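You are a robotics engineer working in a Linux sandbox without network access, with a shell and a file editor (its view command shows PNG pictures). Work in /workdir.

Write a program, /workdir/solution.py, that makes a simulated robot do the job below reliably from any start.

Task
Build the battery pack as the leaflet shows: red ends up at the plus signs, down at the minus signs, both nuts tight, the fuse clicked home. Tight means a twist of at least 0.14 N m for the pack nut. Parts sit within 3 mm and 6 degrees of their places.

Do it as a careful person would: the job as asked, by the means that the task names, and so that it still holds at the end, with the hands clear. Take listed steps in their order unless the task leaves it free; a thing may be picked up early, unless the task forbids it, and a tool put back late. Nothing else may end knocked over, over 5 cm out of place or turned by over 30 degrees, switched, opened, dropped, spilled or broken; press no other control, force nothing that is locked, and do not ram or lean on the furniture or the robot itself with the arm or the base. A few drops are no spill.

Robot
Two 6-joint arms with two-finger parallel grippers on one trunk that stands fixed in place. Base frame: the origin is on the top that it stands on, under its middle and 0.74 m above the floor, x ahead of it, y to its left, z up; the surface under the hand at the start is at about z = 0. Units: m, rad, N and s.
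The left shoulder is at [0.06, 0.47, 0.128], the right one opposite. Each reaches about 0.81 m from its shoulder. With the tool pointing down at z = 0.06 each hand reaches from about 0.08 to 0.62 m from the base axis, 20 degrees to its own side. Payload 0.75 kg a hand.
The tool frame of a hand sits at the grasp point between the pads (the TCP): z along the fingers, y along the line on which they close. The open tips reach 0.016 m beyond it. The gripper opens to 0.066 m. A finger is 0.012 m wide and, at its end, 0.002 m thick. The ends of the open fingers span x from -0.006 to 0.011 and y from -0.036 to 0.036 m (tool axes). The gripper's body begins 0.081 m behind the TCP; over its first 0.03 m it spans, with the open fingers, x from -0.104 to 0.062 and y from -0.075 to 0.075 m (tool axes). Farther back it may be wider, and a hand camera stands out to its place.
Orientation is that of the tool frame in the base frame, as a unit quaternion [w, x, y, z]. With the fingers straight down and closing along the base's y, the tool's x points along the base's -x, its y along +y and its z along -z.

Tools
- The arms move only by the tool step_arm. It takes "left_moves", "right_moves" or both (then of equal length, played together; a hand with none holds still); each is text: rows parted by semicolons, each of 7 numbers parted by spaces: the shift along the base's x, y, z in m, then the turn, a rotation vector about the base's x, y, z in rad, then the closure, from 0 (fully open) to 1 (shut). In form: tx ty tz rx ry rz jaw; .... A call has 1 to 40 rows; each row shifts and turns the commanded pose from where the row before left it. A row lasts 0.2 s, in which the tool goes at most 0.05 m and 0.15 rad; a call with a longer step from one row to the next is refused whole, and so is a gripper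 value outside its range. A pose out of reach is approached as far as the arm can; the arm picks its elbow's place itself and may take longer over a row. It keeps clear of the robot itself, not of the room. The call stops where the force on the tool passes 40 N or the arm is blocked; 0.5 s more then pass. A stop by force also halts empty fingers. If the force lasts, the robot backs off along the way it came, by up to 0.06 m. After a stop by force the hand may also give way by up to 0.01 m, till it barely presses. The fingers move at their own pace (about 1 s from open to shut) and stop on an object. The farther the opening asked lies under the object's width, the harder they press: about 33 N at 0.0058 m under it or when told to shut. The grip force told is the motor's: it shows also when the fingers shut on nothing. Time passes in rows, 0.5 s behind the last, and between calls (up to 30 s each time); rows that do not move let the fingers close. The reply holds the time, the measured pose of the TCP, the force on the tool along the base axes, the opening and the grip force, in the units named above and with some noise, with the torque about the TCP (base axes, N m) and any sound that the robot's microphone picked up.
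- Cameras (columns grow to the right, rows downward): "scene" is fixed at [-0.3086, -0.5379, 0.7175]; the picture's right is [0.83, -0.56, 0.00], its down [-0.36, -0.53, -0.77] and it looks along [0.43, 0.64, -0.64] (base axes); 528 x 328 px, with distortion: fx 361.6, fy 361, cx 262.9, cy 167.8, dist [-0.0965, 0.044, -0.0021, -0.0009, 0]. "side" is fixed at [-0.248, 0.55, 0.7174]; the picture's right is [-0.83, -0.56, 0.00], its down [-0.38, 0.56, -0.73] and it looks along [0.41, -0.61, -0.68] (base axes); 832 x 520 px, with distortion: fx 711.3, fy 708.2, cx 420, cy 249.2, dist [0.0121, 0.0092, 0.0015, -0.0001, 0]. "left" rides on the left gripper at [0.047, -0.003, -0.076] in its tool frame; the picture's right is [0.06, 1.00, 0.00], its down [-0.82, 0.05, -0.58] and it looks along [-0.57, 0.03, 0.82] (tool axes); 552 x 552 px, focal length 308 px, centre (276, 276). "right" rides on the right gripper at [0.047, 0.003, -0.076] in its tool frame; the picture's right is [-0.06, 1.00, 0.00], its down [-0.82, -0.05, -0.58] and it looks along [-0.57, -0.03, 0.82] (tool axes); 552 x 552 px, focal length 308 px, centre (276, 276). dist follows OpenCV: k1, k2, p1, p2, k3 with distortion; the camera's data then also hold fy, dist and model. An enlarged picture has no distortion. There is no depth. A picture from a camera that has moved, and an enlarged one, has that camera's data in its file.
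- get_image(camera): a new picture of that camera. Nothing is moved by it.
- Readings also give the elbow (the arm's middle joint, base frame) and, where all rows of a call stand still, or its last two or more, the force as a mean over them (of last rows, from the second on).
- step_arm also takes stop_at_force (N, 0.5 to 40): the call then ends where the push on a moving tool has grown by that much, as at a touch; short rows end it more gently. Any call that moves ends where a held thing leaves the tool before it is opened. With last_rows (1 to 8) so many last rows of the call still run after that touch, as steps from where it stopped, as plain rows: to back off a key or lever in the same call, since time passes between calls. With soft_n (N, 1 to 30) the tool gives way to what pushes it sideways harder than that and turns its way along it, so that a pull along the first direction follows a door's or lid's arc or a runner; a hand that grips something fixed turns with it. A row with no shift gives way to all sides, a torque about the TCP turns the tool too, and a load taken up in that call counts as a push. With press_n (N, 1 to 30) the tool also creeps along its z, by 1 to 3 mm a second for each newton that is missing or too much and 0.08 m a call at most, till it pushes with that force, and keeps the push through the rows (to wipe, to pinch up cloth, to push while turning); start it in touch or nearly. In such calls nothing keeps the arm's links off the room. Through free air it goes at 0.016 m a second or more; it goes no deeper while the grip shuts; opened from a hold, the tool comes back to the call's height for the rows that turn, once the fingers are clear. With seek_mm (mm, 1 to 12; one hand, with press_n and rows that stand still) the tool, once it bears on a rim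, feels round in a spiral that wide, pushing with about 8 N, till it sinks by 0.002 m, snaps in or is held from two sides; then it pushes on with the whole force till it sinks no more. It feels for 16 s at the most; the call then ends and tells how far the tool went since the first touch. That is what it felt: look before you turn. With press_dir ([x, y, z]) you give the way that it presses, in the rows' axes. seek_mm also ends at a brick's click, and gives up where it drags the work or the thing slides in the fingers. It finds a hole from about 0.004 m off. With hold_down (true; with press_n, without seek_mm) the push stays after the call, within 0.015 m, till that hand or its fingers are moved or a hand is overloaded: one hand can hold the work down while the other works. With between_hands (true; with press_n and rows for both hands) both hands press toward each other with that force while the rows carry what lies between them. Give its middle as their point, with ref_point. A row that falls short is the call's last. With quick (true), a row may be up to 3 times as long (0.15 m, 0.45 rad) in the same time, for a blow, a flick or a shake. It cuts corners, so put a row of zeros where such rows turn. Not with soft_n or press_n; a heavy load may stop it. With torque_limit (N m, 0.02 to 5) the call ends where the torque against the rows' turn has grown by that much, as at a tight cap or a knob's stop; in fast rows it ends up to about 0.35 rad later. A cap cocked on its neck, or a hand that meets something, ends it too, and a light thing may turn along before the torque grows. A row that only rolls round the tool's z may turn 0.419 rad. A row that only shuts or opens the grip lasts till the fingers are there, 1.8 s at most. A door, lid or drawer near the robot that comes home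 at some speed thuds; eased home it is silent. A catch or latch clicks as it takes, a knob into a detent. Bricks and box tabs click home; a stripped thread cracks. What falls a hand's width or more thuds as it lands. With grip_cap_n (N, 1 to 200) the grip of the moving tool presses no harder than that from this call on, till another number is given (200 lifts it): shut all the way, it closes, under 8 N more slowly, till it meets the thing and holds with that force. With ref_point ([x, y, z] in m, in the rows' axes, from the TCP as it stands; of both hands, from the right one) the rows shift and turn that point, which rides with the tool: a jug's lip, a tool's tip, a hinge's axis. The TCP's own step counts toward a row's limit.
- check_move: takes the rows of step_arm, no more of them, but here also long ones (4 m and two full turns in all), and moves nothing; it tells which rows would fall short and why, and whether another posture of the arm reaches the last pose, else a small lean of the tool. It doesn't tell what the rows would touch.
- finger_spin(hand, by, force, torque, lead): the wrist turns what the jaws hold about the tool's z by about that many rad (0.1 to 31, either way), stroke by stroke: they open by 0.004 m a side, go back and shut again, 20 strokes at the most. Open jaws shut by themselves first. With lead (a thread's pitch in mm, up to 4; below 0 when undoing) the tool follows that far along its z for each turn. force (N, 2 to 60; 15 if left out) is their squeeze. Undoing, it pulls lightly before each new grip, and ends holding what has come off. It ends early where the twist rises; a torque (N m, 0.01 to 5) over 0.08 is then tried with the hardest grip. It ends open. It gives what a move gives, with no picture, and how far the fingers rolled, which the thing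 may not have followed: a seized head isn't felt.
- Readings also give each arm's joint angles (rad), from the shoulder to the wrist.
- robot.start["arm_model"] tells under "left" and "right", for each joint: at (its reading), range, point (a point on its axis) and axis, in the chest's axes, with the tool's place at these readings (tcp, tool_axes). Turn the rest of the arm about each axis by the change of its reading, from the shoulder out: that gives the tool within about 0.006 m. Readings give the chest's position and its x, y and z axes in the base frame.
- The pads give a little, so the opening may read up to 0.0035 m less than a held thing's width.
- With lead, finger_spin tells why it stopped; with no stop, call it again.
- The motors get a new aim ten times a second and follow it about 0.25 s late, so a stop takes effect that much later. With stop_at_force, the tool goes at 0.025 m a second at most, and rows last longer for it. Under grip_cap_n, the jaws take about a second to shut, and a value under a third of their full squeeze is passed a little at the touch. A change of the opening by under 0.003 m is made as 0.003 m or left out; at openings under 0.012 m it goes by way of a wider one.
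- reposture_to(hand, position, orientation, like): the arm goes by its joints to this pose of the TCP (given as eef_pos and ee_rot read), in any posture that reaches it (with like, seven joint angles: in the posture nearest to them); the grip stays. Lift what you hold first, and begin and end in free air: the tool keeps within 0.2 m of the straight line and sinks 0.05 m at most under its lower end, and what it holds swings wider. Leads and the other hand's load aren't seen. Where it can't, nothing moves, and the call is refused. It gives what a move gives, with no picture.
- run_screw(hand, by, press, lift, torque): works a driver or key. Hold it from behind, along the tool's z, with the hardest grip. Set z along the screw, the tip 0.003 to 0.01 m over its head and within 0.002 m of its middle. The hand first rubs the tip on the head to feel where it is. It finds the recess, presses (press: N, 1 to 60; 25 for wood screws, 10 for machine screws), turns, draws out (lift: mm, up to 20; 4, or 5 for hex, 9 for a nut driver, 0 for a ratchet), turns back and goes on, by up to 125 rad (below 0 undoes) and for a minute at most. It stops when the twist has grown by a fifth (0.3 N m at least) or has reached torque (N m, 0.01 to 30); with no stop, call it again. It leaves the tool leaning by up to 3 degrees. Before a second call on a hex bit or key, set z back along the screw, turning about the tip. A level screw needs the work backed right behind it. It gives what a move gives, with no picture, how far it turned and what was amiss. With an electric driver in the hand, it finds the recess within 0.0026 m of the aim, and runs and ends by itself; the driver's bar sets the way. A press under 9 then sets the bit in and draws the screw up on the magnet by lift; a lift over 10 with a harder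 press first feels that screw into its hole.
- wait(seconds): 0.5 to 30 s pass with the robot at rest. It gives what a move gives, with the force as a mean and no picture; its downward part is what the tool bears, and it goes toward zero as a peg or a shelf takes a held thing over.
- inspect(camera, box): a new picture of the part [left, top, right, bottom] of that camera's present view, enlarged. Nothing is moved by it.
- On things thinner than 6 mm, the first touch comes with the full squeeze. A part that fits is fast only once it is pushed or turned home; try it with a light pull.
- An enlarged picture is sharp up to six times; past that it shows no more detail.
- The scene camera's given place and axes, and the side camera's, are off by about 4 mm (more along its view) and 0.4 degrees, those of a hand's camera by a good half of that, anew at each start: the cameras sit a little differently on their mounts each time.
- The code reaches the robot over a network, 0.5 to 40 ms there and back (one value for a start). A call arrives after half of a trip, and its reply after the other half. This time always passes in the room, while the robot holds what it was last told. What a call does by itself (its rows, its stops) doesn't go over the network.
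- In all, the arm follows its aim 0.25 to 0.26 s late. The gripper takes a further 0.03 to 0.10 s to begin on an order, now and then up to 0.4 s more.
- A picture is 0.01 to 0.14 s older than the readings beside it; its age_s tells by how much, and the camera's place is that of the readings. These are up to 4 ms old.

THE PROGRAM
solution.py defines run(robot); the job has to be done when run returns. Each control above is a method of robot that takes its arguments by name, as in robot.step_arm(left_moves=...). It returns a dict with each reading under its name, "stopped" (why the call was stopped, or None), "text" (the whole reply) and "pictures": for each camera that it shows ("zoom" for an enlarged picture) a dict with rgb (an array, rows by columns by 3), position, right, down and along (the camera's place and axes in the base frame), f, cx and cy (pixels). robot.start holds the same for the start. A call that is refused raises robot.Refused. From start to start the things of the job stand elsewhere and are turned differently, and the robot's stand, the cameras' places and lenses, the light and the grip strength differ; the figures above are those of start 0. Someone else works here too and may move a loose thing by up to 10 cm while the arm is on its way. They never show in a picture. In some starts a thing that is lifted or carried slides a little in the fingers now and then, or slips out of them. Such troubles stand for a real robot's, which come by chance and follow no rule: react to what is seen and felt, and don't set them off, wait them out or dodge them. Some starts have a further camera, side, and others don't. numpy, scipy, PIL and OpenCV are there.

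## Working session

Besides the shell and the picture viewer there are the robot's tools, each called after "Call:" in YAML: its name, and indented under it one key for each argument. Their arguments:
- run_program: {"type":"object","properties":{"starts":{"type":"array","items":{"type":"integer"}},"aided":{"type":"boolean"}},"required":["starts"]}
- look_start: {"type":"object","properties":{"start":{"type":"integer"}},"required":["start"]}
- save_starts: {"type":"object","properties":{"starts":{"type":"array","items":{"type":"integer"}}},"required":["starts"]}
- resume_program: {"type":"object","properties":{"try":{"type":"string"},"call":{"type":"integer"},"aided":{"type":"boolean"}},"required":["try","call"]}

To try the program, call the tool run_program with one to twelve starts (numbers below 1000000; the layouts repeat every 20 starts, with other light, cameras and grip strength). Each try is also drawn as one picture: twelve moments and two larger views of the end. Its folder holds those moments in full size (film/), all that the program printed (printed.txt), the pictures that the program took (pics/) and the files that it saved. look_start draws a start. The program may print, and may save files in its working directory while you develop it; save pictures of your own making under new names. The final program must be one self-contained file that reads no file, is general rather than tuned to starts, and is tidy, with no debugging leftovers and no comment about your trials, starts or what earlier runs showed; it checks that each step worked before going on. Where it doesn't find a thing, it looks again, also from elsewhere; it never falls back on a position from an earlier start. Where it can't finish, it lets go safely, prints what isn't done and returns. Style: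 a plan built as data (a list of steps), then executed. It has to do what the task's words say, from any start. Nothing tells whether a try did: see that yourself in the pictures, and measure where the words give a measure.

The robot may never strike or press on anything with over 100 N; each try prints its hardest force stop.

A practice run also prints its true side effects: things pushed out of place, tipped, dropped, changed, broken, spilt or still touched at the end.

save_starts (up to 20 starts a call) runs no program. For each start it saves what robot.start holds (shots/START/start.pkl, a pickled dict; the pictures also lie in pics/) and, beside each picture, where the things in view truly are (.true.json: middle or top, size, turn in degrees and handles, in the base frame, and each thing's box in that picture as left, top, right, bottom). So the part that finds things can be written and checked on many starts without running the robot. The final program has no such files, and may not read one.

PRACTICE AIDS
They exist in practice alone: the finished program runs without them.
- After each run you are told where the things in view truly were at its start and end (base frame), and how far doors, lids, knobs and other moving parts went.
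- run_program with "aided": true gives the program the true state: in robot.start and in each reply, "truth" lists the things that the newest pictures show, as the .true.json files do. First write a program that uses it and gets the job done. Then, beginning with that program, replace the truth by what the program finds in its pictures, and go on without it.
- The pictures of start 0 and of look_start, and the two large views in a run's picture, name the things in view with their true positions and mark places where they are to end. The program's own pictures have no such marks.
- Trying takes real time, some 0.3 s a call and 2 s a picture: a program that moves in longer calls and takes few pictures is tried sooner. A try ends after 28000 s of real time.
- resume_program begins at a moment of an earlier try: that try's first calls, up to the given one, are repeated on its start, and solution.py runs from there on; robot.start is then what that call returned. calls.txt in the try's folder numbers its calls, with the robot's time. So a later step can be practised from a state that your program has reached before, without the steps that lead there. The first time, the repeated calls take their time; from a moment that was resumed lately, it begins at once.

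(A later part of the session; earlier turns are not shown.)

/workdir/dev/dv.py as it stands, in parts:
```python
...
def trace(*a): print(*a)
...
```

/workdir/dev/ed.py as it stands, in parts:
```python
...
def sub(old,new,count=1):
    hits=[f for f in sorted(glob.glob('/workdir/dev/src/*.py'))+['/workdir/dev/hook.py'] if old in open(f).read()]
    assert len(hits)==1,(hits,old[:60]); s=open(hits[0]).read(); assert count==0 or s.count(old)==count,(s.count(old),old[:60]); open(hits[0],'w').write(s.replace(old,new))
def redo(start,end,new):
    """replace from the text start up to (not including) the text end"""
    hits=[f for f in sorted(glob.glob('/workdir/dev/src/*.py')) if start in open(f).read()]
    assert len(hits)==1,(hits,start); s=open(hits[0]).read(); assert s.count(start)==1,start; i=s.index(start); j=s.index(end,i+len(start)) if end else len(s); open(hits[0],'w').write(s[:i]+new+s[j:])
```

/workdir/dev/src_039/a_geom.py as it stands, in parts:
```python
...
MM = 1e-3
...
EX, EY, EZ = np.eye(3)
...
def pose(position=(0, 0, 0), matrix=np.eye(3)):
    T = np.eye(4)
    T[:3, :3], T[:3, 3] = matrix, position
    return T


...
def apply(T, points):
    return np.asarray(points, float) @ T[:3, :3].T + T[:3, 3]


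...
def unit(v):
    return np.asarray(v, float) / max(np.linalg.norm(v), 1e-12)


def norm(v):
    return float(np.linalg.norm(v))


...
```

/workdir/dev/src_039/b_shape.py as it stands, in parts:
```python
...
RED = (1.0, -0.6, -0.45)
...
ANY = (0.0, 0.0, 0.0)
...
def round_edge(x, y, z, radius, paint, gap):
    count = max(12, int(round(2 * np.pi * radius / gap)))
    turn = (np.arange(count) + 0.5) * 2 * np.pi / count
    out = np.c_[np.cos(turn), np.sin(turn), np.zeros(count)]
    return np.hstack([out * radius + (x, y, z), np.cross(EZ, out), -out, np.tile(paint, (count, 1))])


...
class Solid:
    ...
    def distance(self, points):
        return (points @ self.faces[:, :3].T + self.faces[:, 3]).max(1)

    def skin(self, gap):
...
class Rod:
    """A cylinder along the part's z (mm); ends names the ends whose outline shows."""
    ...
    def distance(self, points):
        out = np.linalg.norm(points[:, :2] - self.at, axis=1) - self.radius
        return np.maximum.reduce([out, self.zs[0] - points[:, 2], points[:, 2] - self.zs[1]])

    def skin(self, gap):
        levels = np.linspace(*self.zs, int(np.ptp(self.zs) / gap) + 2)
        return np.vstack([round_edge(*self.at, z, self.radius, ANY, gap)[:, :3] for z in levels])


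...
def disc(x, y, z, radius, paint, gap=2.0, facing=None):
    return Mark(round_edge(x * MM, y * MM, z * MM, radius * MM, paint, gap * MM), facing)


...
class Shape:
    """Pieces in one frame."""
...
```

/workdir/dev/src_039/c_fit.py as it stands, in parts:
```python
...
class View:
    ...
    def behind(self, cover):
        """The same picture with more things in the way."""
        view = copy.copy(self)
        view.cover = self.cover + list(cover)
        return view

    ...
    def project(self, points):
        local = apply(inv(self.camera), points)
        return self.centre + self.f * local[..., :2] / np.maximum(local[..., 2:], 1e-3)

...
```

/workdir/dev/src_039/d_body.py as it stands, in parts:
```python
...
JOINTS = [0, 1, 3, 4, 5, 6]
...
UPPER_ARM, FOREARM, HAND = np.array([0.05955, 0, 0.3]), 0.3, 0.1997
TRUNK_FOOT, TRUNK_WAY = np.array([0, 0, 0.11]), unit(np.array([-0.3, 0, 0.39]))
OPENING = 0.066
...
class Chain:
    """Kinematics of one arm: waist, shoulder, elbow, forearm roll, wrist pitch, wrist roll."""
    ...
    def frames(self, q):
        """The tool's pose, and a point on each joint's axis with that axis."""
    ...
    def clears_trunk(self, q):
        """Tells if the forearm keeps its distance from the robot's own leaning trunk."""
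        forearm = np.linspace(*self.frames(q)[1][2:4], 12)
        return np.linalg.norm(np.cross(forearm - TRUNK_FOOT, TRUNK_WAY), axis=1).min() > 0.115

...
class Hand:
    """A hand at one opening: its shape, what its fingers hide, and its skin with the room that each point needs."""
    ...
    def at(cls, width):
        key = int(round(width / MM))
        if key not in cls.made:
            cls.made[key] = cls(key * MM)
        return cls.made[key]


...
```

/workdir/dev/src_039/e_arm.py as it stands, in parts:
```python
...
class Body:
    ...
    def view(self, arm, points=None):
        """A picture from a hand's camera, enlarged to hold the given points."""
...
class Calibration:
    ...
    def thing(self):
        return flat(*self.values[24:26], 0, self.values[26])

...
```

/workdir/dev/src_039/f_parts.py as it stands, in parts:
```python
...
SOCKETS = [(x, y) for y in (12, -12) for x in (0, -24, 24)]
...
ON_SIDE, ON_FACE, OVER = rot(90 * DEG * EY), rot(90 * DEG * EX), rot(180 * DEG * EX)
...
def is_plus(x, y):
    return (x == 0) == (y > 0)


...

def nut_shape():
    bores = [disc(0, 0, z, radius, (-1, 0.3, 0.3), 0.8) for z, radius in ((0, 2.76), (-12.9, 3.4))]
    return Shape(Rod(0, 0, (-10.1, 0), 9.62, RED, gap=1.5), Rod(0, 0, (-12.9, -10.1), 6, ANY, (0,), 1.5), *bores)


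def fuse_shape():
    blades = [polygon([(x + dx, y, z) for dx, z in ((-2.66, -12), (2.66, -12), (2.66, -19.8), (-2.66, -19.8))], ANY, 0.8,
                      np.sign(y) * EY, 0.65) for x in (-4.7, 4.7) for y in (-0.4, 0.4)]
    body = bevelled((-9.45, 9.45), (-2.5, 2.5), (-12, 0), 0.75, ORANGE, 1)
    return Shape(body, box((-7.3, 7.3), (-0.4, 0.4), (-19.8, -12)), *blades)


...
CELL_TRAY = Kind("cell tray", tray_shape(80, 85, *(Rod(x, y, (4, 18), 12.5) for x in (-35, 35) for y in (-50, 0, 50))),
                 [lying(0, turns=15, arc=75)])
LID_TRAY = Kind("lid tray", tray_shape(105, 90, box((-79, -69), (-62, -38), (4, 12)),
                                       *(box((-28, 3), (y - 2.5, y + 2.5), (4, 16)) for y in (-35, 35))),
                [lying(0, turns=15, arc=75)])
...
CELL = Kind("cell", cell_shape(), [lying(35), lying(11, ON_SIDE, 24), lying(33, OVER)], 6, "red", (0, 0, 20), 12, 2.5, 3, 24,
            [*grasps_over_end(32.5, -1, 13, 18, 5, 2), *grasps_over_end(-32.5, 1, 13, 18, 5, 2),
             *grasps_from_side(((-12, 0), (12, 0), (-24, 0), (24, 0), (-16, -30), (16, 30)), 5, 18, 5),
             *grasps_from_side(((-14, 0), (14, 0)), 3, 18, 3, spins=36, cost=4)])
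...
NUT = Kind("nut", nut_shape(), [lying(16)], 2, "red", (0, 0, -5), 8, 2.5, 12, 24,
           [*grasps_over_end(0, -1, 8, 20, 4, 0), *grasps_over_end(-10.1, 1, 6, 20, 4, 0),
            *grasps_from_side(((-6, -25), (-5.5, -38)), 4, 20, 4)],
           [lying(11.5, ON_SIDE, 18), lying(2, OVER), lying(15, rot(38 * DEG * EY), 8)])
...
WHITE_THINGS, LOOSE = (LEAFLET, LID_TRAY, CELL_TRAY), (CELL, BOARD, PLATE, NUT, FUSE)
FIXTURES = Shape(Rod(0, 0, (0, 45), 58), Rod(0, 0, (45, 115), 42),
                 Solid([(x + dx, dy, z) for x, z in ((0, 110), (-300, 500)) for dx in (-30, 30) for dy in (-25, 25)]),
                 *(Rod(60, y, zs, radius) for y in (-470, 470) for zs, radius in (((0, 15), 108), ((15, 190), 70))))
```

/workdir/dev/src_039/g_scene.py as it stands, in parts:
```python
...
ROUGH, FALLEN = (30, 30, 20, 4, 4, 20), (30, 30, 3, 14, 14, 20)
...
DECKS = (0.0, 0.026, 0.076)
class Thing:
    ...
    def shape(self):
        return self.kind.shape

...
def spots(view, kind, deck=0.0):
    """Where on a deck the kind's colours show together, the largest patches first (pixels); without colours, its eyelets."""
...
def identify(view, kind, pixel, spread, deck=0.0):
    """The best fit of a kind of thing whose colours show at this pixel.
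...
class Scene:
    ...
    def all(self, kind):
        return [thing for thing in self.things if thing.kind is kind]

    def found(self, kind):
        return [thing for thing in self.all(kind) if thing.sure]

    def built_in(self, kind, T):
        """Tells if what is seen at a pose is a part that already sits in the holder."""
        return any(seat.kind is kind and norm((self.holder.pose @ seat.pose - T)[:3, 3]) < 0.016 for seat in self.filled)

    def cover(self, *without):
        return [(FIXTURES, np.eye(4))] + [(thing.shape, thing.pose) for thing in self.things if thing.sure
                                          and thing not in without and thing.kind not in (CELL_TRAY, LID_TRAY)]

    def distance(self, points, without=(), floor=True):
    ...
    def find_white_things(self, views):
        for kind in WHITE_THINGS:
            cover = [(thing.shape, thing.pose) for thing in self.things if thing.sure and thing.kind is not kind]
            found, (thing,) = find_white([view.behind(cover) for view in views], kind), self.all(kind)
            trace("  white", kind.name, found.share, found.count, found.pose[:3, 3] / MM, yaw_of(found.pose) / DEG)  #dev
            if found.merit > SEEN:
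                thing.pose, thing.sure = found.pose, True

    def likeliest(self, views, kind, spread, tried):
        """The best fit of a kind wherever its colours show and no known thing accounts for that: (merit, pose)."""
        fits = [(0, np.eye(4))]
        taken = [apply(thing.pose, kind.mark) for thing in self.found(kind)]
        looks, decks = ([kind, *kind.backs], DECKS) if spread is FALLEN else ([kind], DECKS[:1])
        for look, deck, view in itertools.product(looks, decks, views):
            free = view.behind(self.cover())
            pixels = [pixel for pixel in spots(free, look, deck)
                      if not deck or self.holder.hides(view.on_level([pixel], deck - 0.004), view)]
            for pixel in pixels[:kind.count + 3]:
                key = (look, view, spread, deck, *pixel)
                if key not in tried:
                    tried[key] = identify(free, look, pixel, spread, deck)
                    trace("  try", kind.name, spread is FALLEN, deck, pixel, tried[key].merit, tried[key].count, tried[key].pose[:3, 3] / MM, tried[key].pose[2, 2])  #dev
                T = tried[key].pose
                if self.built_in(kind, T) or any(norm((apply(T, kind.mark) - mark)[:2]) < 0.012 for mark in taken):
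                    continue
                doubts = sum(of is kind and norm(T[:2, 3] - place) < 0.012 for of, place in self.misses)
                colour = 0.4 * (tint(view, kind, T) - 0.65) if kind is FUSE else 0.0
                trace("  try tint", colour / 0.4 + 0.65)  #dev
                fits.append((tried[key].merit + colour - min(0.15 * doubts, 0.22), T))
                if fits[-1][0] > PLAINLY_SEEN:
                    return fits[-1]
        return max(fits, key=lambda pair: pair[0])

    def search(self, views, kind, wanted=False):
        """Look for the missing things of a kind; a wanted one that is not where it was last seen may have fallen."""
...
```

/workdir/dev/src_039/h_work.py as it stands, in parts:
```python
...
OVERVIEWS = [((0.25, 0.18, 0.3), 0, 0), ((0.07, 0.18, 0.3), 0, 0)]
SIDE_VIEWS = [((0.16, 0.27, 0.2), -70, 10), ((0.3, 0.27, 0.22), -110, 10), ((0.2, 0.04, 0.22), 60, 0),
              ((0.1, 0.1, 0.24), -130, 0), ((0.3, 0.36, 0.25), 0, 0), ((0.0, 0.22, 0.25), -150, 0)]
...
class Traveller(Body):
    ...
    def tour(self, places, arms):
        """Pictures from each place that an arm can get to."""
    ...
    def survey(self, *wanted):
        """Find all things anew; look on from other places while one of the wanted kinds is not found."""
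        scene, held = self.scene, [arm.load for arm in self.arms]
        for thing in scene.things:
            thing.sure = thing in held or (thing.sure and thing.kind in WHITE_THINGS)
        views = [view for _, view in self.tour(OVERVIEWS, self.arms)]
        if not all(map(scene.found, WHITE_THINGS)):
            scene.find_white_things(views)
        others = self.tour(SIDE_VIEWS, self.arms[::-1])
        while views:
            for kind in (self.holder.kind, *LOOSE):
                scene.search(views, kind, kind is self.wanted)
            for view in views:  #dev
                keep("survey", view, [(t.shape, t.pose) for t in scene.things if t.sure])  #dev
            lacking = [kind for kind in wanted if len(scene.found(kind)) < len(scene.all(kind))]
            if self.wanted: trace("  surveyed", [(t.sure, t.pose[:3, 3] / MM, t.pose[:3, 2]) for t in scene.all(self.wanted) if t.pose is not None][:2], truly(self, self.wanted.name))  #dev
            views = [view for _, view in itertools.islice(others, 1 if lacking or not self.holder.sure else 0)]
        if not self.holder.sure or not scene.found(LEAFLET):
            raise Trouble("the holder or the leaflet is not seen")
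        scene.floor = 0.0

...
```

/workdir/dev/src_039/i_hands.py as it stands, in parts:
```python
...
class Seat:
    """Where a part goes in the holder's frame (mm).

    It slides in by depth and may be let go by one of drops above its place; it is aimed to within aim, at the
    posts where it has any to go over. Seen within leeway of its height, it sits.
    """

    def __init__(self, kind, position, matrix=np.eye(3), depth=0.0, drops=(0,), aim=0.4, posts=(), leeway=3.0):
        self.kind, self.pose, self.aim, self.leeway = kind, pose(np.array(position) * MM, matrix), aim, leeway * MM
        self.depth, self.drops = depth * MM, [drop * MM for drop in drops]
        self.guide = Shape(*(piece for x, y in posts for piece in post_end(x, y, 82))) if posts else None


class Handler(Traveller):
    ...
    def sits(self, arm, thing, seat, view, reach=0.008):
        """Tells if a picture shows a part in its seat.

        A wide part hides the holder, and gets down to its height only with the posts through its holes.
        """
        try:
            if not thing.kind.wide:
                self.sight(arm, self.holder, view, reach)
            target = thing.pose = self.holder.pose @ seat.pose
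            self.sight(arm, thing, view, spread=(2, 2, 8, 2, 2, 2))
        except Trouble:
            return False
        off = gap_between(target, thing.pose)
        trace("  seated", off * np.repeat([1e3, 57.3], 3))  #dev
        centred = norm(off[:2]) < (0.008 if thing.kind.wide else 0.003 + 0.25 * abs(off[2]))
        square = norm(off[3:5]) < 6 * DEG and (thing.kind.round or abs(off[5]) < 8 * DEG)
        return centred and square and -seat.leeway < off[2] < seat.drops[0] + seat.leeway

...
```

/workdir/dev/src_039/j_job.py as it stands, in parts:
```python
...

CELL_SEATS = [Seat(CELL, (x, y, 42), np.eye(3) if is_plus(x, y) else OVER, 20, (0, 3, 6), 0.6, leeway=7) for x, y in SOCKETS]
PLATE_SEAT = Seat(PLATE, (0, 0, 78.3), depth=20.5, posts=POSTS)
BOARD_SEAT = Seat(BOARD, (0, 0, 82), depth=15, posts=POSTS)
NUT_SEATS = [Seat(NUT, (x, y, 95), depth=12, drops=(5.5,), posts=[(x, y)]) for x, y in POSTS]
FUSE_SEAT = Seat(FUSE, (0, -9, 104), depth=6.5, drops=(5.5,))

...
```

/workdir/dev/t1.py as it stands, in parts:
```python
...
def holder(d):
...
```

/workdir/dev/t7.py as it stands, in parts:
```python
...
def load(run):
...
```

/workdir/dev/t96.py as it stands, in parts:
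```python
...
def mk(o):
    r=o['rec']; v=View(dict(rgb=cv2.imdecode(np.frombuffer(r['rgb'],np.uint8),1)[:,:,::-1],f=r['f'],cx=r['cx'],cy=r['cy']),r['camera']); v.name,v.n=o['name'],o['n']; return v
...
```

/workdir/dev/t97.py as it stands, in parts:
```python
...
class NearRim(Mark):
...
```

```bash
cd /workdir/dev; cat ed.py; cat src/b_shape.py; cat t97.py; cat t96.py
```

```text
import glob
def sub(old,new,count=1):
    hits=[f for f in sorted(glob.glob('/workdir/dev/src/*.py'))+['/workdir/dev/hook.py'] if old in open(f).read()]
    assert len(hits)==1,(hits,old[:60]); s=open(hits[0]).read(); assert count==0 or s.count(old)==count,(s.count(old),old[:60]); open(hits[0],'w').write(s.replace(old,new))
def redo(start,end,new):
    """replace from the text start up to (not including) the text end"""
    hits=[f for f in sorted(glob.glob('/workdir/dev/src/*.py')) if start in open(f).read()]
    assert len(hits)==1,(hits,start); s=open(hits[0]).read(); assert s.count(start)==1,start; i=s.index(start); j=s.index(end,i+len(start)) if end else len(s); open(hits[0],'w').write(s[:i]+new+s[j:])
# ---------------------------------------------------------------- shapes: their edges, what they hide, their room

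# A paint is a mix of red, green and blue that is higher on a surface than around it.
RED = (1.0, -0.6, -0.45)
GREEN = (-0.7, 1.0, -0.6)
BLUE = (-0.6, -0.5, 1.0)
ORANGE = (1.0, -0.1, -0.9)
YELLOW = (0.5, 0.3, -0.9)
RED_RIM = (1.0, -0.3, -0.3)
BLUE_RIM = (-0.4, 0.0, 1.0)
DARK = (-0.2, -0.5, -0.2)
WHITE = (0.5, -0.2, 0.3)
NOT_BLUE = (0.6, 0.4, -0.9)
NOT_GREEN = (0.7, -1.0, 0.15)
ANY = (0.0, 0.0, 0.0)
NO_EDGE = np.zeros((0, 12))


def minus(paint):
    return tuple(-c for c in paint)


def straight_edge(a, b, inward, paint, gap):
    """Rows of point, tangent, inward direction and paint."""
    a, b = np.array(a, float), np.array(b, float)
    count = max(1, int(round(norm(b - a) / gap)))
    points = a + np.outer((np.arange(count) + 0.5) / count, b - a)
    return np.hstack([points, np.tile(np.r_[unit(b - a), inward, paint], (count, 1))])


def round_edge(x, y, z, radius, paint, gap):
    count = max(12, int(round(2 * np.pi * radius / gap)))
    turn = (np.arange(count) + 0.5) * 2 * np.pi / count
    out = np.c_[np.cos(turn), np.sin(turn), np.zeros(count)]
    return np.hstack([out * radius + (x, y, z), np.cross(EZ, out), -out, np.tile(paint, (count, 1))])


class Mark:
    """Edges without a body: they show wherever nothing hides them, and only to an eye that they face squarely enough."""

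    solid = False

    def __init__(self, rows, facing=None, squarely=0.2):
        self.rows, self.facing, self.squarely = rows, facing, squarely

    def edges(self, eye):
        faces = self.facing is None or unit(eye - self.rows[0, :3]) @ self.facing > self.squarely
        return self.rows if faces else NO_EDGE


class Solid:
    """The convex hull of some corners (mm).

    Without foot, the edges that it stands on, in its shadow, are left out. A glossy back shows no paint from below.
    """

    solid = True

    def __init__(self, corners, paint=None, gap=3.0, foot=True, glossy_back=False):
        hull = ConvexHull(np.array(corners) * MM)
        self.corners, self.triangles, self.glossy_back = hull.points, hull.points[hull.simplices], glossy_back
        self.faces = np.unique(hull.equations.round(9), axis=0)
        rims = [np.zeros((0, 18))]
        for i, j in ((i, j) for i, near in enumerate(hull.neighbors) for j in near if paint and i < j):
            one, other = hull.equations[[i, j], :3]
            if norm(one - other) > 1e-6 and (foot or one[2] + other[2] > -1e-6):
                ends = hull.points[np.intersect1d(hull.simplices[i], hull.simplices[j])]
                rows = straight_edge(*ends, -one - other, paint, gap * MM)
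                rims.append(np.hstack([rows, np.tile(np.r_[one, other], (len(rows), 1))]))
        self.rims = np.vstack(rims)

    def edges(self, eye):
        one, other = (np.sum((eye - self.rims[:, :3]) * self.rims[:, k:k + 3], axis=1) > 0 for k in (12, 15))
        return self.rims[one != other, :12] * np.repeat([1, not (self.glossy_back and eye[2] < 0)], [9, 3])

    def hides(self, points, eye):
        height = points @ self.faces[:, :3].T + self.faces[:, 3] + 1e-4
        rate = (eye - points) @ self.faces[:, :3].T
        cross = -height / np.where(np.abs(rate) < 1e-12, 1e-12, rate)
        return np.where(rate < 0, cross, 0).max(1) < np.where(rate >= 0, cross, 1).min(1)

    def distance(self, points):
        return (points @ self.faces[:, :3].T + self.faces[:, 3]).max(1)

    def skin(self, gap):
        points = []
        for triangle in self.triangles:
            count = int(np.linalg.norm(triangle - np.roll(triangle, 1, axis=0), axis=1).max() / gap) + 1
            shares = [(i, j, count - i - j) for i in range(count + 1) for j in range(count + 1 - i)]
            points.append(np.array(shares) @ triangle / count)
        points = np.vstack([self.corners, *points])
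        return points[np.unique((points / gap).round(), axis=0, return_index=True)[1]]


class Rod:
    """A cylinder along the part's z (mm); ends names the ends whose outline shows."""

    solid = True

    def __init__(self, x, y, zs, radius, paint=None, ends=(0, 1), gap=2.0):
        self.at, self.zs, self.radius = np.array([x, y]) * MM, np.array(zs) * MM, radius * MM
        self.paint, self.ends, self.gap = paint, ends, gap * MM
        self.corners = np.array(list(itertools.product((x - radius, x + radius), (y - radius, y + radius), zs))) * MM

    def edges(self, eye):
        if self.paint is None:
            return NO_EDGE
        rows, to_eye = [NO_EDGE], eye[:2] - self.at
        if norm(to_eye) > 1.3 * self.radius:
            for side in (-1, 1):
                turn = np.arctan2(to_eye[1], to_eye[0]) + side * np.arccos(self.radius / norm(to_eye))
                out = np.array([np.cos(turn), np.sin(turn)])
                ends = [np.r_[self.at + self.radius * out, z] for z in self.zs]
                rows.append(straight_edge(*ends, np.r_[-out, 0], self.paint, self.gap))
        for end in self.ends:
            ring = round_edge(*self.at, self.zs[end], self.radius, self.paint, self.gap)
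            wall_shows = np.sum((ring[:, :3] - eye) * ring[:, 6:9], axis=1) > 0
            face_shows = (eye[2] - self.zs[end]) * (2 * end - 1) > 0
            ring[:, 8] = 1 - 2 * end
            rows.append(ring[wall_shows != face_shows])
        return np.vstack(rows)

    def hides(self, points, eye):
        way, off = eye - points, points[:, :2] - self.at
        way[np.abs(way) < 1e-9] = 1e-9
        a, b = np.sum(way[:, :2] ** 2, axis=1), np.sum(way[:, :2] * off, axis=1)
        root = b * b - a * (np.sum(off ** 2, axis=1) - (self.radius - 1e-4) ** 2)
        half = np.sqrt(np.maximum(root, 0))
        z0, z1 = (self.zs[0] + 1e-4 - points[:, 2]) / way[:, 2], (self.zs[1] - 1e-4 - points[:, 2]) / way[:, 2]
        enter = np.maximum.reduce([(-b - half) / a, np.minimum(z0, z1), np.zeros(len(a))])
        leave = np.minimum.reduce([(-b + half) / a, np.maximum(z0, z1), np.ones(len(a))])
        return (root > 0) & (enter < leave)

    def distance(self, points):
        out = np.linalg.norm(points[:, :2] - self.at, axis=1) - self.radius
        return np.maximum.reduce([out, self.zs[0] - points[:, 2], points[:, 2] - self.zs[1]])

    def skin(self, gap):
        levels = np.linspace(*self.zs, int(np.ptp(self.zs) / gap) + 2)
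        return np.vstack([round_edge(*self.at, z, self.radius, ANY, gap)[:, :3] for z in levels])


def box(xs, ys, zs, *look, **more):
    return Solid(list(itertools.product(xs, ys, zs)), *look, **more)


def bevelled(xs, ys, zs, bevel, *look, **more):
    spans = np.array([xs, ys, zs], float)
    return Solid([corner for axis in np.eye(3)
                  for corner in itertools.product(*(spans + np.outer(1 - axis, (bevel, -bevel))))], *look, **more)


def disc(x, y, z, radius, paint, gap=2.0, facing=None):
    return Mark(round_edge(x * MM, y * MM, z * MM, radius * MM, paint, gap * MM), facing)


def band(z, radius, paint):
    """A border round a cylinder, with the paint above it."""
    rows = round_edge(0, 0, z * MM, radius * MM, paint, 1.5 * MM)
    rows[:, 6:9] = EZ
    return Mark(rows)


def polygon(corners, paint, gap, *facing):
    corners = np.array(corners) * MM
    return Mark(np.vstack([straight_edge(a, b, unit(corners.mean(0) - (a + b) / 2), paint, gap * MM)
                           for a, b in zip(corners, np.roll(corners, -1, axis=0))]), *facing)


def patch(xs, ys, z, paint, gap=2.0):
    return polygon([(xs[0], ys[0], z), (xs[1], ys[0], z), (xs[1], ys[1], z), (xs[0], ys[1], z)], paint, gap)


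class Shape:
    """Pieces in one frame."""

    def __init__(self, *pieces):
        self.pieces, self.solids = pieces, [piece for piece in pieces if piece.solid]
        self.corners = np.vstack([piece.corners for piece in self.solids] or [np.zeros(3)])
        self.middle = (self.corners.min(0) + self.corners.max(0)) / 2
        self.radius = np.linalg.norm(self.corners - self.middle, axis=1).max()

    def edges(self, eye):
        rows = np.vstack([piece.edges(eye) for piece in self.pieces])
        return rows[~self.hides(rows[:, :3], eye)]

    def hides(self, points, eye):
        hidden, way = np.zeros(len(points), bool), points - eye
        off = np.linalg.norm(np.cross(way, self.middle - eye), axis=1)
        near = np.flatnonzero(off <= self.radius * np.linalg.norm(way, axis=1))
        for piece in self.solids if len(near) else ():
            hidden[near] |= piece.hides(points[near], eye)
        return hidden

    def distance(self, points):
        """How far each point is from the shape, at the least."""
        distance = np.linalg.norm(points - self.middle, axis=1) - self.radius
        near = np.flatnonzero(distance < 0.03)
        if len(near):
            distance[near] = np.min([piece.distance(points[near]) for piece in self.solids], axis=0)
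        return distance

    def skin(self, gap):
        return np.vstack([piece.skin(gap) for piece in self.solids])


class Placed:
    """A shape as a piece of another one; unless it is shown, it only hides things and takes room."""

    solid = True

    def __init__(self, shape, T, shown):
        self.shape, self.pose, self.back, self.shown = shape, T, inv(T), shown
        self.corners = apply(T, shape.corners)

    def edges(self, eye):
        if not self.shown:
            return NO_EDGE
        rows, turn = self.shape.edges(apply(self.back, eye)), self.back[:3, :3]
        return np.hstack([apply(self.pose, rows[:, :3]), rows[:, 3:6] @ turn, rows[:, 6:9] @ turn, rows[:, 9:]])

    def hides(self, points, eye):
        return self.shape.hides(apply(self.back, points), apply(self.back, eye))

    def distance(self, points):
        return self.shape.distance(apply(self.back, points))
from t96 import *
import dv
class NearRim(Mark):
    def edges(self, eye):
        rows = super().edges(eye)
        return rows[np.sum((rows[:, :3] - eye) * rows[:, 6:9], axis=1) > 0.1 * norm(eye)]
def make(rc=6.0,zc=-12.9,rb=3.7,ri=2.76,zi=-11.9,ends=(0,),gap=0.7,inner=True,outer=True):
    P=(-1,0.3,0.3)
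    bores=[disc(0,0,0,2.76,P,0.8)]+[disc(0,0,zc,rb,P,0.8)]*outer+[disc(0,0,zi,ri,P,0.8,-EZ)]*inner
    return Shape(Rod(0,0,(-10.1,0),9.62,RED,gap=1.5),Rod(0,0,(zc+0.05,-10.1),5.9,ANY,ends,1.5 if ends==() else 2.5),*bores,NearRim(round_edge(0,0,zc*MM,rc*MM,(1,0,0),gap*MM),-EZ,0.7))
def both(v,S,T):
    if T[2,2]<0: T=T@pose(NUT.mark,about_y(np.pi))@pose(-NUT.mark)
    F=T@pose(NUT.mark,about_y(np.pi))@pose(-NUT.mark)
    return refine(v,S,[T],0.003,FALLEN),refine(v,S,[F],0.003,FALLEN)
if __name__=='__main__':
    S=eval(sys.argv[1]); items=[]; R=[]
    for o in sorted(D,key=lambda o:-o['truth'][3]):
        if 45<o['truth'][3]<135: continue
        v=mk(o); a,b=both(v,S,o['T']); R.append((o['truth'][3],a.evidence,b.evidence,b.merit))
        if o['truth'][3]>90: items.append((v,[(S,b.pose)]))
    R=np.array(R); f=R[:,0]>90
    print('flipped: ratio',(R[f,2]/R[f,1]).round(2),'merit',R[f,3]); print('upright ratio max',np.sort(R[~f,2]/R[~f,1])[-6:])
    out=[]
    for v,pairs in items:
        (S,T),=pairs; c=v.project(apply(T,NUT.mark)); s=int(0.014*v.scale(T[:3,3])); k=400/(2*s)
        im=cv2.resize(cv2.getRectSubPix(v.rgb.astype(np.uint8),(2*s,2*s),tuple(map(float,c))),(400,400),interpolation=cv2.INTER_CUBIC)[:,:,::-1].copy()
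        P,px,n,ff=find_edges(v,S,T,2)
        for p,g in zip(px,ff): cv2.circle(im,tuple((((p-c)*k+199.5)*16).astype(int)),20,(0,255,255) if abs(g)<1 else (255,255,0),-1,cv2.LINE_AA,4)
        out.append(im)
    cv2.imwrite('t.png',np.vstack([np.hstack(out[:4]),np.hstack(out[4:8])]))
from dv import *
D=pickle.load(open('nuts.pkl','rb'))
def mk(o):
    r=o['rec']; v=View(dict(rgb=cv2.imdecode(np.frombuffer(r['rgb'],np.uint8),1)[:,:,::-1],f=r['f'],cx=r['cx'],cy=r['cy']),r['camera']); v.name,v.n=o['name'],o['n']; return v
if __name__=='__main__':
    out=[]
    for o in sorted(D,key=lambda o:-o['truth'][3]):
        v=mk(o); c=v.project(apply(o['T'],NUT.mark)); s=int(0.016*v.scale(o['T'][:3,3]))
        im=cv2.resize(cv2.getRectSubPix(v.rgb.astype(np.uint8),(2*s,2*s),tuple(map(float,c))),(160,160),interpolation=cv2.INTER_CUBIC)[:,:,::-1].copy()
        cv2.putText(im,f"{o['name'][1:3]}/{o['name'][9:]} {o['truth'][3]} {o['T'][2,2]:.1f}",(2,12),0,.42,(0,255,255),1); out.append(im)
    while len(out)%10: out.append(0*out[0])
    cv2.imwrite('t.png',np.vstack([np.hstack(out[i:i+10]) for i in range(0,len(out),10)]))
```

```bash
cd /workdir/dev; cat > t102.py <<'E'
from t96 import *
R=[]
for o in sorted(D,key=lambda o:-o['truth'][3]):
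    v=mk(o); px=v.project(apply(o['T'],NUT.mark)); 
    deck=max(d for d in DECKS if d<=max(0.0,apply(o['T'],NUT.shape.corners)[:,2].min()+0.018))
    f=identify(v,NUT,px,FALLEN,deck); tilt=np.degrees(np.arccos(np.clip(f.pose[2,2],-1,1)))
    R.append((o['truth'][3],tilt,f.merit))
R=np.array(R)
for lo,hi in((135,181),(45,135),(-1,45)):
    m=(R[:,0]>=lo)&(R[:,0]<hi); print(lo,hi,m.sum(),'wrong',np.sum(np.abs(R[m,0]-R[m,1])>40),'merit',np.sort(R[m,2]).round(2)[:6],R[m,2].mean().round(2))
E
python t102.py
cat > e31.py <<'E'
from ed import *
sub('unit(np.array([-0.3, 0, 0.39]))','unit(np.array([-0.155, 0, 0.45]))')
sub('axis=1).min() > 0.115','axis=1).min() > 0.1')
redo('FIXTURES = Shape(',None,'''FIXTURES = Shape(Rod(0, 0, (0, 45), 52), Rod(0, 0, (45, 115), 42), Rod(-155, 0, (540, 800), 70),
                 Solid([(x + dx, dy, z) for x, z in ((0, 110), (-155, 560)) for dx in (-28, 28) for dy in (-26, 26)]),
                 *(Rod(60, y, zs, radius) for y in (-470, 470) for zs, radius in (((0, 15), 108), ((15, 190), 70))))
''')
sub('''            free = view.behind(self.cover())
            pixels = [pixel for pixel in spots(free, look, deck)
''','''            free = view.behind(self.cover())
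            pixels = [pixel for pixel in spots(free if kind.wide else view.behind(self.cover(FIXTURES)), look, deck)
''')
sub('''        return [(FIXTURES, np.eye(4))] + [(thing.shape, thing.pose) for thing in self.things if thing.sure
                                          and thing not in without and thing.kind not in (CELL_TRAY, LID_TRAY)]
''','''        """What may hide a thing in a picture: (shape, pose)."""
        tall = [thing for thing in self.things if thing.sure and thing.kind not in (CELL_TRAY, LID_TRAY)]
        fixed = [] if FIXTURES in without else [(FIXTURES, np.eye(4))]
        return fixed + [(thing.shape, thing.pose) for thing in tall if thing not in without]
''')
sub('''        return any(seat.kind is kind and norm((self.holder.pose @ seat.pose - T)[:3, 3]) < 0.016 for seat in self.filled)
''','''        offs = [(self.holder.pose @ seat.pose - T)[:3, 3] for seat in self.filled if seat.kind is kind]
        return any(norm(off) < 0.016 or norm(off[:2]) < 0.012 and abs(off[2]) < 0.03 for off in offs)
''')
sub('''        views = [view for _, view in self.tour(OVERVIEWS, self.arms)]
        if not all(map(scene.found, WHITE_THINGS)):
            scene.find_white_things(views)
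        others = self.tour(SIDE_VIEWS, self.arms[::-1])
''','''        views, others = [view for _, view in self.tour(OVERVIEWS, self.arms)], self.tour(SIDE_VIEWS, self.arms[::-1])
        if not all(map(scene.found, WHITE_THINGS)):
            scene.find_white_things(views)
        if self.mishaps and self.mishaps % 3 == 0:
            views += [view for _, view in others]
''')
sub('''        """Find all things anew; look on from other places while one of the wanted kinds is not found."""''',
'''        """Find all things anew; look from other places too while a wanted kind is not found, or after many mishaps."""''')
sub('''class Solid:
''','''class NearRim(Mark):
    """A ring of which only the side toward the eye stands out."""

    def edges(self, eye):
        rows = super().edges(eye)
        return rows[np.sum((rows[:, :3] - eye) * rows[:, 6:9], axis=1) > 0.1 * norm(eye)]


class Solid:
''')
redo('def nut_shape():','def fuse_shape','''def nut_shape():
    bores = [disc(0, 0, z, radius, (-1, 0.3, 0.3), 0.8) for z, radius in ((0, 2.76), (-12.9, 3.3))]
    lip = NearRim(round_edge(0, 0, -12.9 * MM, 6 * MM, (1, 0, 0), 0.5 * MM), -EZ, 0.7)
    return Shape(Rod(0, 0, (-10.1, 0), 9.62, RED, gap=1.5), Rod(0, 0, (-12.85, -10.1), 5.9, ANY, (), 1.5), *bores, lip)


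''')
sub('''Seen within leeway of its height, it sits.''','''Seen between the heights of sitting above its place, it sits.''')
sub('''aim=0.4, posts=(), leeway=3.0):
        self.kind, self.pose, self.aim, self.leeway = kind, pose(np.array(position) * MM, matrix), aim, leeway * MM
        self.depth, self.drops = depth * MM, [drop * MM for drop in drops]
''','''aim=0.4, posts=(), sitting=(-3, 3)):
        self.kind, self.pose, self.aim = kind, pose(np.array(position) * MM, matrix), aim
        self.depth, self.drops, self.sitting = depth * MM, np.array(drops) * MM, np.array(sitting) * MM
''')
sub('-seat.leeway < off[2] < seat.drops[0] + seat.leeway','seat.sitting[0] < off[2] < seat.sitting[1]')
sub('''CELL_SEATS = [Seat(CELL, (x, y, 42), np.eye(3) if is_plus(x, y) else OVER, 20, (0, 3, 6), 0.6, leeway=7) for x, y in SOCKETS]''',
'''CELL_SEATS = [Seat(CELL, (x, y, 42), np.eye(3) if is_plus(x, y) else OVER, 20, (0, 3, 6), 0.6, sitting=(-7, 11))
              for x, y in SOCKETS]''')
sub('''drops=(5.5,), posts=[(x, y)]) for''','''drops=(5.5,), posts=[(x, y)], sitting=(1.5, 11)) for''')
sub('''depth=6.5, drops=(5.5,))''','''depth=6.5, drops=(5.5,), sitting=(-3, 8.5))''')
E
python e31.py && python t102.py; grep -n "drops" src/*.py
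```

```text
135 181 8 wrong 4 merit [0.6  0.67 0.7  0.71 0.74 0.74] 0.71
45 135 10 wrong 0 merit [0.52 0.54 0.54 0.58 0.6  0.62] 0.64
-1 45 29 wrong 0 merit [0.66 0.7  0.71 0.77 0.79 0.8 ] 0.82
135 181 8 wrong 2 merit [0.66 0.7  0.73 0.74 0.77 0.8 ] 0.77
45 135 10 wrong 0 merit [0.5  0.5  0.55 0.55 0.56 0.59] 0.61
-1 45 29 wrong 0 merit [0.67 0.7  0.71 0.79 0.8  0.8 ] 0.82
src/i_hands.py:12:    It slides in by depth and may be let go by one of drops above its place; it is aimed to within aim, at the
src/i_hands.py:16:    def __init__(self, kind, position, matrix=np.eye(3), depth=0.0, drops=(0,), aim=0.4, posts=(), sitting=(-3, 3)):
src/i_hands.py:18:        self.depth, self.drops, self.sitting = depth * MM, np.array(drops) * MM, np.array(sitting) * MM
src/i_hands.py:40:            for drop in seat.drops:
src/i_hands.py:337:        way = min(0.008, seat.depth - seat.drops[0] + 0.001)
src/j_job.py:7:NUT_SEATS = [Seat(NUT, (x, y, 95), depth=12, drops=(5.5,), posts=[(x, y)], sitting=(1.5, 11)) for x, y in POSTS]
src/j_job.py:8:FUSE_SEAT = Seat(FUSE, (0, -9, 104), depth=6.5, drops=(5.5,), sitting=(-3, 8.5))
```

```bash
cd /workdir/dev; cat t98.py; cat dv.py; cat hook.py | head -120; ls /workdir/runs | tail -40; head -c 600 /workdir/runs/037_start102/calls.txt 2>/dev/null
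```

```text
from dv import *
L=pickle.load(open('/workdir/runs/039_start2/log.pkl','rb'))
for k in (385,386,387):
    c=L['calls'][k]; r=c['reply']; print(k+1,c['name'],r['left_eef_pos'],r['left_ee_rot'],r['left_joint angles'],r['left_force'],r['left_elbow'],r['right_eef_pos'])
rows=np.array([x.split() for x in L['calls'][387]['args']['left_moves'].split(';')],float); r=L['calls'][386]['reply']
w,x,y,z=r['left_ee_rot']; T=pose(r['left_eef_pos'],Rotation.from_quat([x,y,z,w]).as_matrix())
for i,row in enumerate(rows):
    T=pose(T[:3,3]+row[:3],rot(row[3:6])@T[:3,:3]); H=Hand.at(0.017); P=apply(T,H.skin); d=FIXTURES.distance(P); j=d.argmin()
    print(i+1,T[:3,3]/MM,T[:3,0],T[:3,2],(d.min()/MM).round(),H.skin[j]/MM,P[j]/MM)
print(L['calls'][387]['reply']['text'][:400])
import glob,pickle,re,sys
def trace(*a): print(*a)
def keep(*a,**k): pass
for _f in sorted(glob.glob('/workdir/dev/src/*.py')): exec(open(_f).read())
np.set_printoptions(precision=2, suppress=True, linewidth=200)
def logs(prefix): return [(d.split('/')[-1],pickle.load(open(d+'/log.pkl','rb'))) for d in sorted(glob.glob('/workdir/runs/'+prefix+'*')) if glob.glob(d+'/log.pkl') and d.split('/')[-1]>='009']
def kept(prefix,label):
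    out=[]
    for name,L in logs(prefix):
        for v in L['views']:
            if re.search(label,v['label']):
                rgb=cv2.imdecode(np.frombuffer(v['rgb'],np.uint8),1)[:,:,::-1]
                V=View(dict(rgb=rgb,f=v['f'],cx=v['cx'],cy=v['cy']),v['camera'])
                r=[c['reply'] for c in L['calls'][:v['n']] if 'left_gripper_width' in c['reply']]
                if len(v['cover'])>=2 and r:
                    ws=[r[-1][s+'_gripper_width'] for s in('left','right')]
                    V.cover=[(Hand.at(w).cover if norm((T-V.camera)[:3,3])<0.1 else Hand.at(w).shape,T) for w,T in zip(ws,v['cover'][:2])]
                V.name,V.n,V.label,V.T,V.rec,V.truth=name,v['n'],v['label'],v['items'][0][0] if v['items'] else None,v,L['calls'][v['n']-1]['reply'].get('truth')
                out.append(V)
    return out
def refine_dims(make,p0,items,spread=(9,9,9,5,5,5),prior=1.0,rounds=4):
    """items: [view,T]; joint fit of the dims p and all poses"""
    p=np.array(p0,float); items=[[v,T] for v,T in items]
    for it in range(rounds):
        S=make(*p); H=np.diag(np.ones(len(p))/np.square(prior)); g=-H@(p-p0); tot=[]
        for item in items:
            v=item[0]; F=fit(v,S,item[1],spread,reaches=(4,3,2,2)); T=item[1]=F.pose; tot.append(F.share)
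            P,px,n,gap=find_edges(v,S,T,3); ok=np.isfinite(gap); P,px,n,gap=P[ok],px[ok],n[ok],gap[ok]
            moved=P+1e-6*np.concatenate([np.eye(3)[:,None]+0*P,np.cross(np.eye(3)[:,None],P)])
            A=1e6*np.sum((v.project(apply(T,moved))-px)*n,axis=2).T; B=[]
            for k in range(len(p)):
                q=p.copy(); q[k]+=0.01; S2=make(*q); P2=np.vstack([pc.edges(apply(inv(T),v.camera[:3,3])) for pc in S2.pieces])[:,:3]
                P2=P2[np.argmin(np.linalg.norm(P[:,None]-P2,axis=2),axis=1)]; d=np.sum((v.project(apply(T,P2))-px)*n,axis=1)/0.01
                B.append(np.where(np.linalg.norm(P2-P,axis=1)<5e-5,d,0))
            B=np.array(B).T; w=1/(1+(gap/1.2)**2)**2/4
            AA=A.T@(w[:,None]*A)+np.diag(1/(np.array(spread)*np.repeat([MM,DEG],3))**2); AB=A.T@(w[:,None]*B); K=np.linalg.solve(AA,AB)
            H+=B.T@(w[:,None]*B)-AB.T@K; g+=B.T@(w*gap)-K.T@(A.T@(w*gap))
        p+=np.linalg.solve(H,g); print(p,'sd',np.sqrt(np.diag(np.linalg.inv(H))),'share',np.mean(tot).round(3))
    return p,items
def sheet(items,cols=4,w=450):
    out=[]
    for v,pairs in items:
        im=v.rgb.astype(np.uint8)[:,:,::-1].copy(); k=w/max(im.shape[:2]); im=cv2.resize(im,None,fx=k,fy=k,interpolation=cv2.INTER_AREA if k<1 else cv2.INTER_CUBIC)
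        for S,T in pairs:
            P,px,n,f=find_edges(v,S,T,2)
            for p,ff in zip(px,f): cv2.circle(im,tuple(((p+.5)*k*16-8).astype(int)),14,(0,255,255) if abs(ff)<1 else (255,0,255),-1,cv2.LINE_AA,4)
        o=np.zeros((w,w,3),np.uint8); o[:im.shape[0],:im.shape[1]]=im[:w,:w]
        for c,t in(((0,0,0),3),((0,255,255),1)): cv2.putText(o,f"{getattr(v,'name','')} {getattr(v,'n','')}",(3,14),0,.5,c,t)
        out.append(o)
    while len(out)%cols: out.append(np.zeros((w,w,3),np.uint8))
    cv2.imwrite('/workdir/dev/t.png',np.vstack([np.hstack(out[i:i+cols]) for i in range(0,len(out),cols)]))
import io
def state(run,step,robot=None):
    name,L=logs(run)[0]; K=[*WHITE_THINGS,HOLDER,*LOOSE]
    class U(pickle.Unpickler):
        def persistent_load(s,p): return robot if p=='robot' else NUT_SEATS[p[1]] if p[0]=='seat' else globals()[p[1]] if p[0]=='class' else K[p[1]] if p[0]=='kind' else K[p[1]].grasps[p[2]]
    return U(io.BytesIO(L['states'][step][1])).load()[0]
Solid.glossy_back=False


# ---- dev harness
import pickle, time
np.set_printoptions(precision=2, suppress=True, linewidth=200)
_LOG = dict(calls=[], views=[], t=0, n=0)
def trace(*a):
    with open('trace.txt', 'a') as f: print(f"[{_LOG['n']:3d} {_LOG['t']:5.0f}]", *[round(float(x), 3) if isinstance(x, (float, np.floating)) else x for x in a], file=f)
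def keep(label, view, items, **more):
    ok = cv2.imencode('.jpg', view.rgb.astype(np.uint8)[:, :, ::-1], [cv2.IMWRITE_JPEG_QUALITY, 93, cv2.IMWRITE_JPEG_SAMPLING_FACTOR, cv2.IMWRITE_JPEG_SAMPLING_FACTOR_444])[1].tobytes()
    _LOG['views'].append(dict(label=label, n=_LOG['n'], rgb=ok, f=view.f, cx=view.centre[0] + .5, cy=view.centre[1] + .5, camera=view.camera,
        items=[(T, [a for a in find_edges(view, s, T, 2)]) for s, T in items], cover=[T for _, T in view.cover], width=getattr(view, 'width', .066), **more))
class _Proxy:
    def __init__(s, r): s._r = r; s.start = r.start; s.Refused = r.Refused; s.truth = r.start.get('truth')
    def __getattr__(s, name):
        def f(**k):
            t0 = time.time(); r = getattr(s._r, name)(**k); _LOG.setdefault('real', []).append(time.time() - t0); _LOG['n'] += 1; _LOG['t'] = r.get('time', _LOG['t'])
            if r.get('truth'): s.truth = r['truth']
            _LOG['calls'].append(dict(name=name, args=k, reply={a: b for a, b in r.items() if a != 'pictures'}))
            extra = [l for l in r['text'].split('\n') if not l.startswith(('time', 'left_', 'right_', 'left joints', 'right joints', 'chest'))]
            if name not in ('get_image', 'inspect') and (extra or r['stopped']): trace('   >>', name, r['stopped'], extra)
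            return r
        return f
_run = run
def run(robot):
    t0 = time.time()
    try: _run(_Proxy(robot))
    finally:
        pickle.dump(_LOG, open('log.pkl', 'wb')); trace('real', time.time() - t0, 'cpu', time.process_time())
def truth(robot, name):
    return [t for t in robot.truth if t['name'] == name]

import io, base64
class _P(pickle.Pickler):
    def persistent_id(s, o):
        if isinstance(o, _Proxy): return 'robot'
        if isinstance(o, Kind) and o in _KINDS: return ('kind', _KINDS.index(o))
        if isinstance(o, Seat) and o in NUT_SEATS: return ('seat', NUT_SEATS.index(o))
        if isinstance(o, Grasp):
            for i, k in enumerate(_KINDS):
                if o in k.grasps: return ('grasp', i, k.grasps.index(o))
        if isinstance(o, type) and o.__name__ in globals() and globals()[o.__name__] is o and o.__module__ == Kind.__module__: return ('class', o.__name__)
    def reducer_override(s, o):
        if type(o).__module__ == Kind.__module__ and not isinstance(o, type) and hasattr(o, '__dict__') and not callable(o): return (object.__new__, (type(o),), o.__dict__)
        return NotImplemented
_KINDS = [*WHITE_THINGS, HOLDER, *LOOSE]
def checkpoint(job, number, words):
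    trace('==== step', number, words)
    reply, job.reply = job.reply, None; f = io.BytesIO(); _P(f).dump((job, number)); job.reply = reply
    _LOG.setdefault('states', {})[number] = (_LOG['n'], f.getvalue())
    pickle.dump(_LOG, open('log.pkl', 'wb'))
def load_state(data, robot):
    class U(pickle.Unpickler):
        def persistent_load(s, p): return robot if p == 'robot' else NUT_SEATS[p[1]] if p[0] == 'seat' else globals()[p[1]] if p[0] == 'class' else _KINDS[p[1]] if p[0] == 'kind' else _KINDS[p[1]].grasps[p[2]]
    return U(io.BytesIO(data)).load()
def resumed(robot):
    if RESUME is None: return Job(robot), 0
    n, data, later, _ = min(RESUME, key=lambda r: abs(r[3] - robot.start['time']))
    _LOG['n'] = n; job, number = load_state(base64.b64decode(data), robot); job.reply = robot.start
    job.__dict__.setdefault('clicked', False)
    if later:
        for arm in job.arms: arm.load = None; arm.note(robot.start); arm.resync(); arm.jaw = float(np.clip(1 - arm.width / OPENING, 0, 1))
    return job, number

def say(job, arm, *w):
    r = job.reply; trace('  ', *w, 'F', r[arm.side + '_force'], 'w', arm.width, 'tip', apply(inv(job.holder.pose) @ arm.tool, (0, 0, TIP)) / MM, 'lean', arm.tool[:2, 2] / DEG, 'lag', (arm.aimed - arm.read) / DEG)
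def truly(job, *names): return [(t['name'][-6:], [round(1000 * c) for c in t['centre']], t['yaw'], t['tilt']) for t in job.robot.truth or () if any(n in t['name'] for n in names)]
def log_lag(arm, before, ways):
    _LOG.setdefault('lags', []).append(dict(n=_LOG['n'], side=arm.side, before=before, ways=ways, read=arm.read.copy(), joints=arm.joints, aimed=arm.aimed.copy(), aim=arm.aim.copy(), bias=arm.bias.copy(), lead=arm.lead(arm.joints, ways)))
036_start4
036_start5
036_start6
036_start9
037_start200
037_start201
037_start203
037_start208
037_start210
037_start211
037_start215
037_start219
037_start222
037_start226
037_start229
037_start3
038_start0
038_start1
038_start11
038_start13
038_start16
038_start17
038_start18
038_start2
038_start4
038_start5
038_start7
038_start9
039_start10
039_start12
039_start14
039_start15
039_start16
039_start19
039_start2
039_start3
039_start6
039_start7
039_start8
039_start9
```

```bash
cd /workdir/dev; cat > t103.py <<'E'
from dv import *
import collections
H=collections.defaultdict(list)
for d in sorted(glob.glob('/workdir/runs/03[679]_*')):
    step=0
    for l in open(d+'/trace.txt'):
        m=re.search(r'==== step (\d+)',l)
        if m: step=int(m[1])
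        m=re.search(r'seated \[(.*)\]',l)
        if m and not d.split('/')[-1].startswith('039'): H['cell' if step<9 else 'plate' if step==9 else 'board' if step==10 else 'fuse' if step==17 else 'nut'].append(float(m[1].split()[2]))
for k,v in H.items(): print(k,len(v),np.sort(v)[:5],np.sort(v)[-5:])
for d in sorted(glob.glob('/workdir/runs/03[79]_*')):
    L=pickle.load(open(d+'/log.pkl','rb')); out=[]
    for side in('left','right'):
        ch=Chain(side); fa,ha=[],[]
        for k,c in enumerate(L['calls']):
            r=c['reply']
            if side+'_joint angles' not in r: continue
            q=np.array(r[side+'_joint angles'])[JOINTS]; T,pts,_=ch.frames(q)
            if pts[3][0]>0.2: continue
            fa.append((np.linalg.norm(np.cross(np.linspace(*pts[2:4],12)-TRUNK_FOOT,TRUNK_WAY),axis=1).min(),k))
            ha.append((FIXTURES.distance(apply(T,Hand.at(0.066).skin[::7])).min(),k))
        out+= [round(min(fa)[0]*1e3),round(min(ha)[0]*1e3)]
    print(d[-12:],out); del L
E
python t103.py
```

```text
cell 151 [-1.33 -1.31 -1.1  -1.07 -1.06] [7.6  8.23 8.37 8.38 8.98]
plate 23 [-1.36 -1.29 -1.27 -0.64 -0.39] [0.21 0.28 0.37 0.41 0.43]
board 22 [-0.8  -0.72 -0.7  -0.48 -0.27] [0.19 0.22 0.53 0.74 1.05]
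nut 24 [4.32 4.55 4.71 4.84 4.94] [5.86 5.9  6.07 6.23 6.53]
fuse 12 [-0.3   0.07  0.18  0.27  0.39] [1.09 1.27 1.36 1.39 1.43]
037_start200 [150, 15, 148, 18]
037_start201 [183, 24, 185, 14]
037_start203 [214, 43, 147, 26]
037_start208 [136, 0, 172, 30]
037_start210 [141, 25, 213, 27]
037_start211 [224, 25, 117, 16]
037_start215 [227, 43, 105, 11]
037_start219 [227, 26, 111, 19]
037_start222 [178, 28, 202, 44]
037_start226 [127, 5, 213, 27]
037_start229 [182, 32, 210, 32]
s/037_start3 [180, 37, 185, 26]
/039_start10 [226, 30, 137, 17]
/039_start12 [170, 31, 211, 25]
/039_start14 [150, 17, 191, 19]
/039_start15 [229, 39, 137, 13]
/039_start16 [126, 15, 201, 51]
/039_start19 [229, 26, 171, 30]
s/039_start2 [144, -12, 182, 27]
s/039_start3 [98, 12, 167, 18]
s/039_start6 [205, 23, 235, 96]
s/039_start7 [120, 17, 172, 21]
s/039_start8 [159, 9, 159, 28]
s/039_start9 [208, 36, 200, 30]
```

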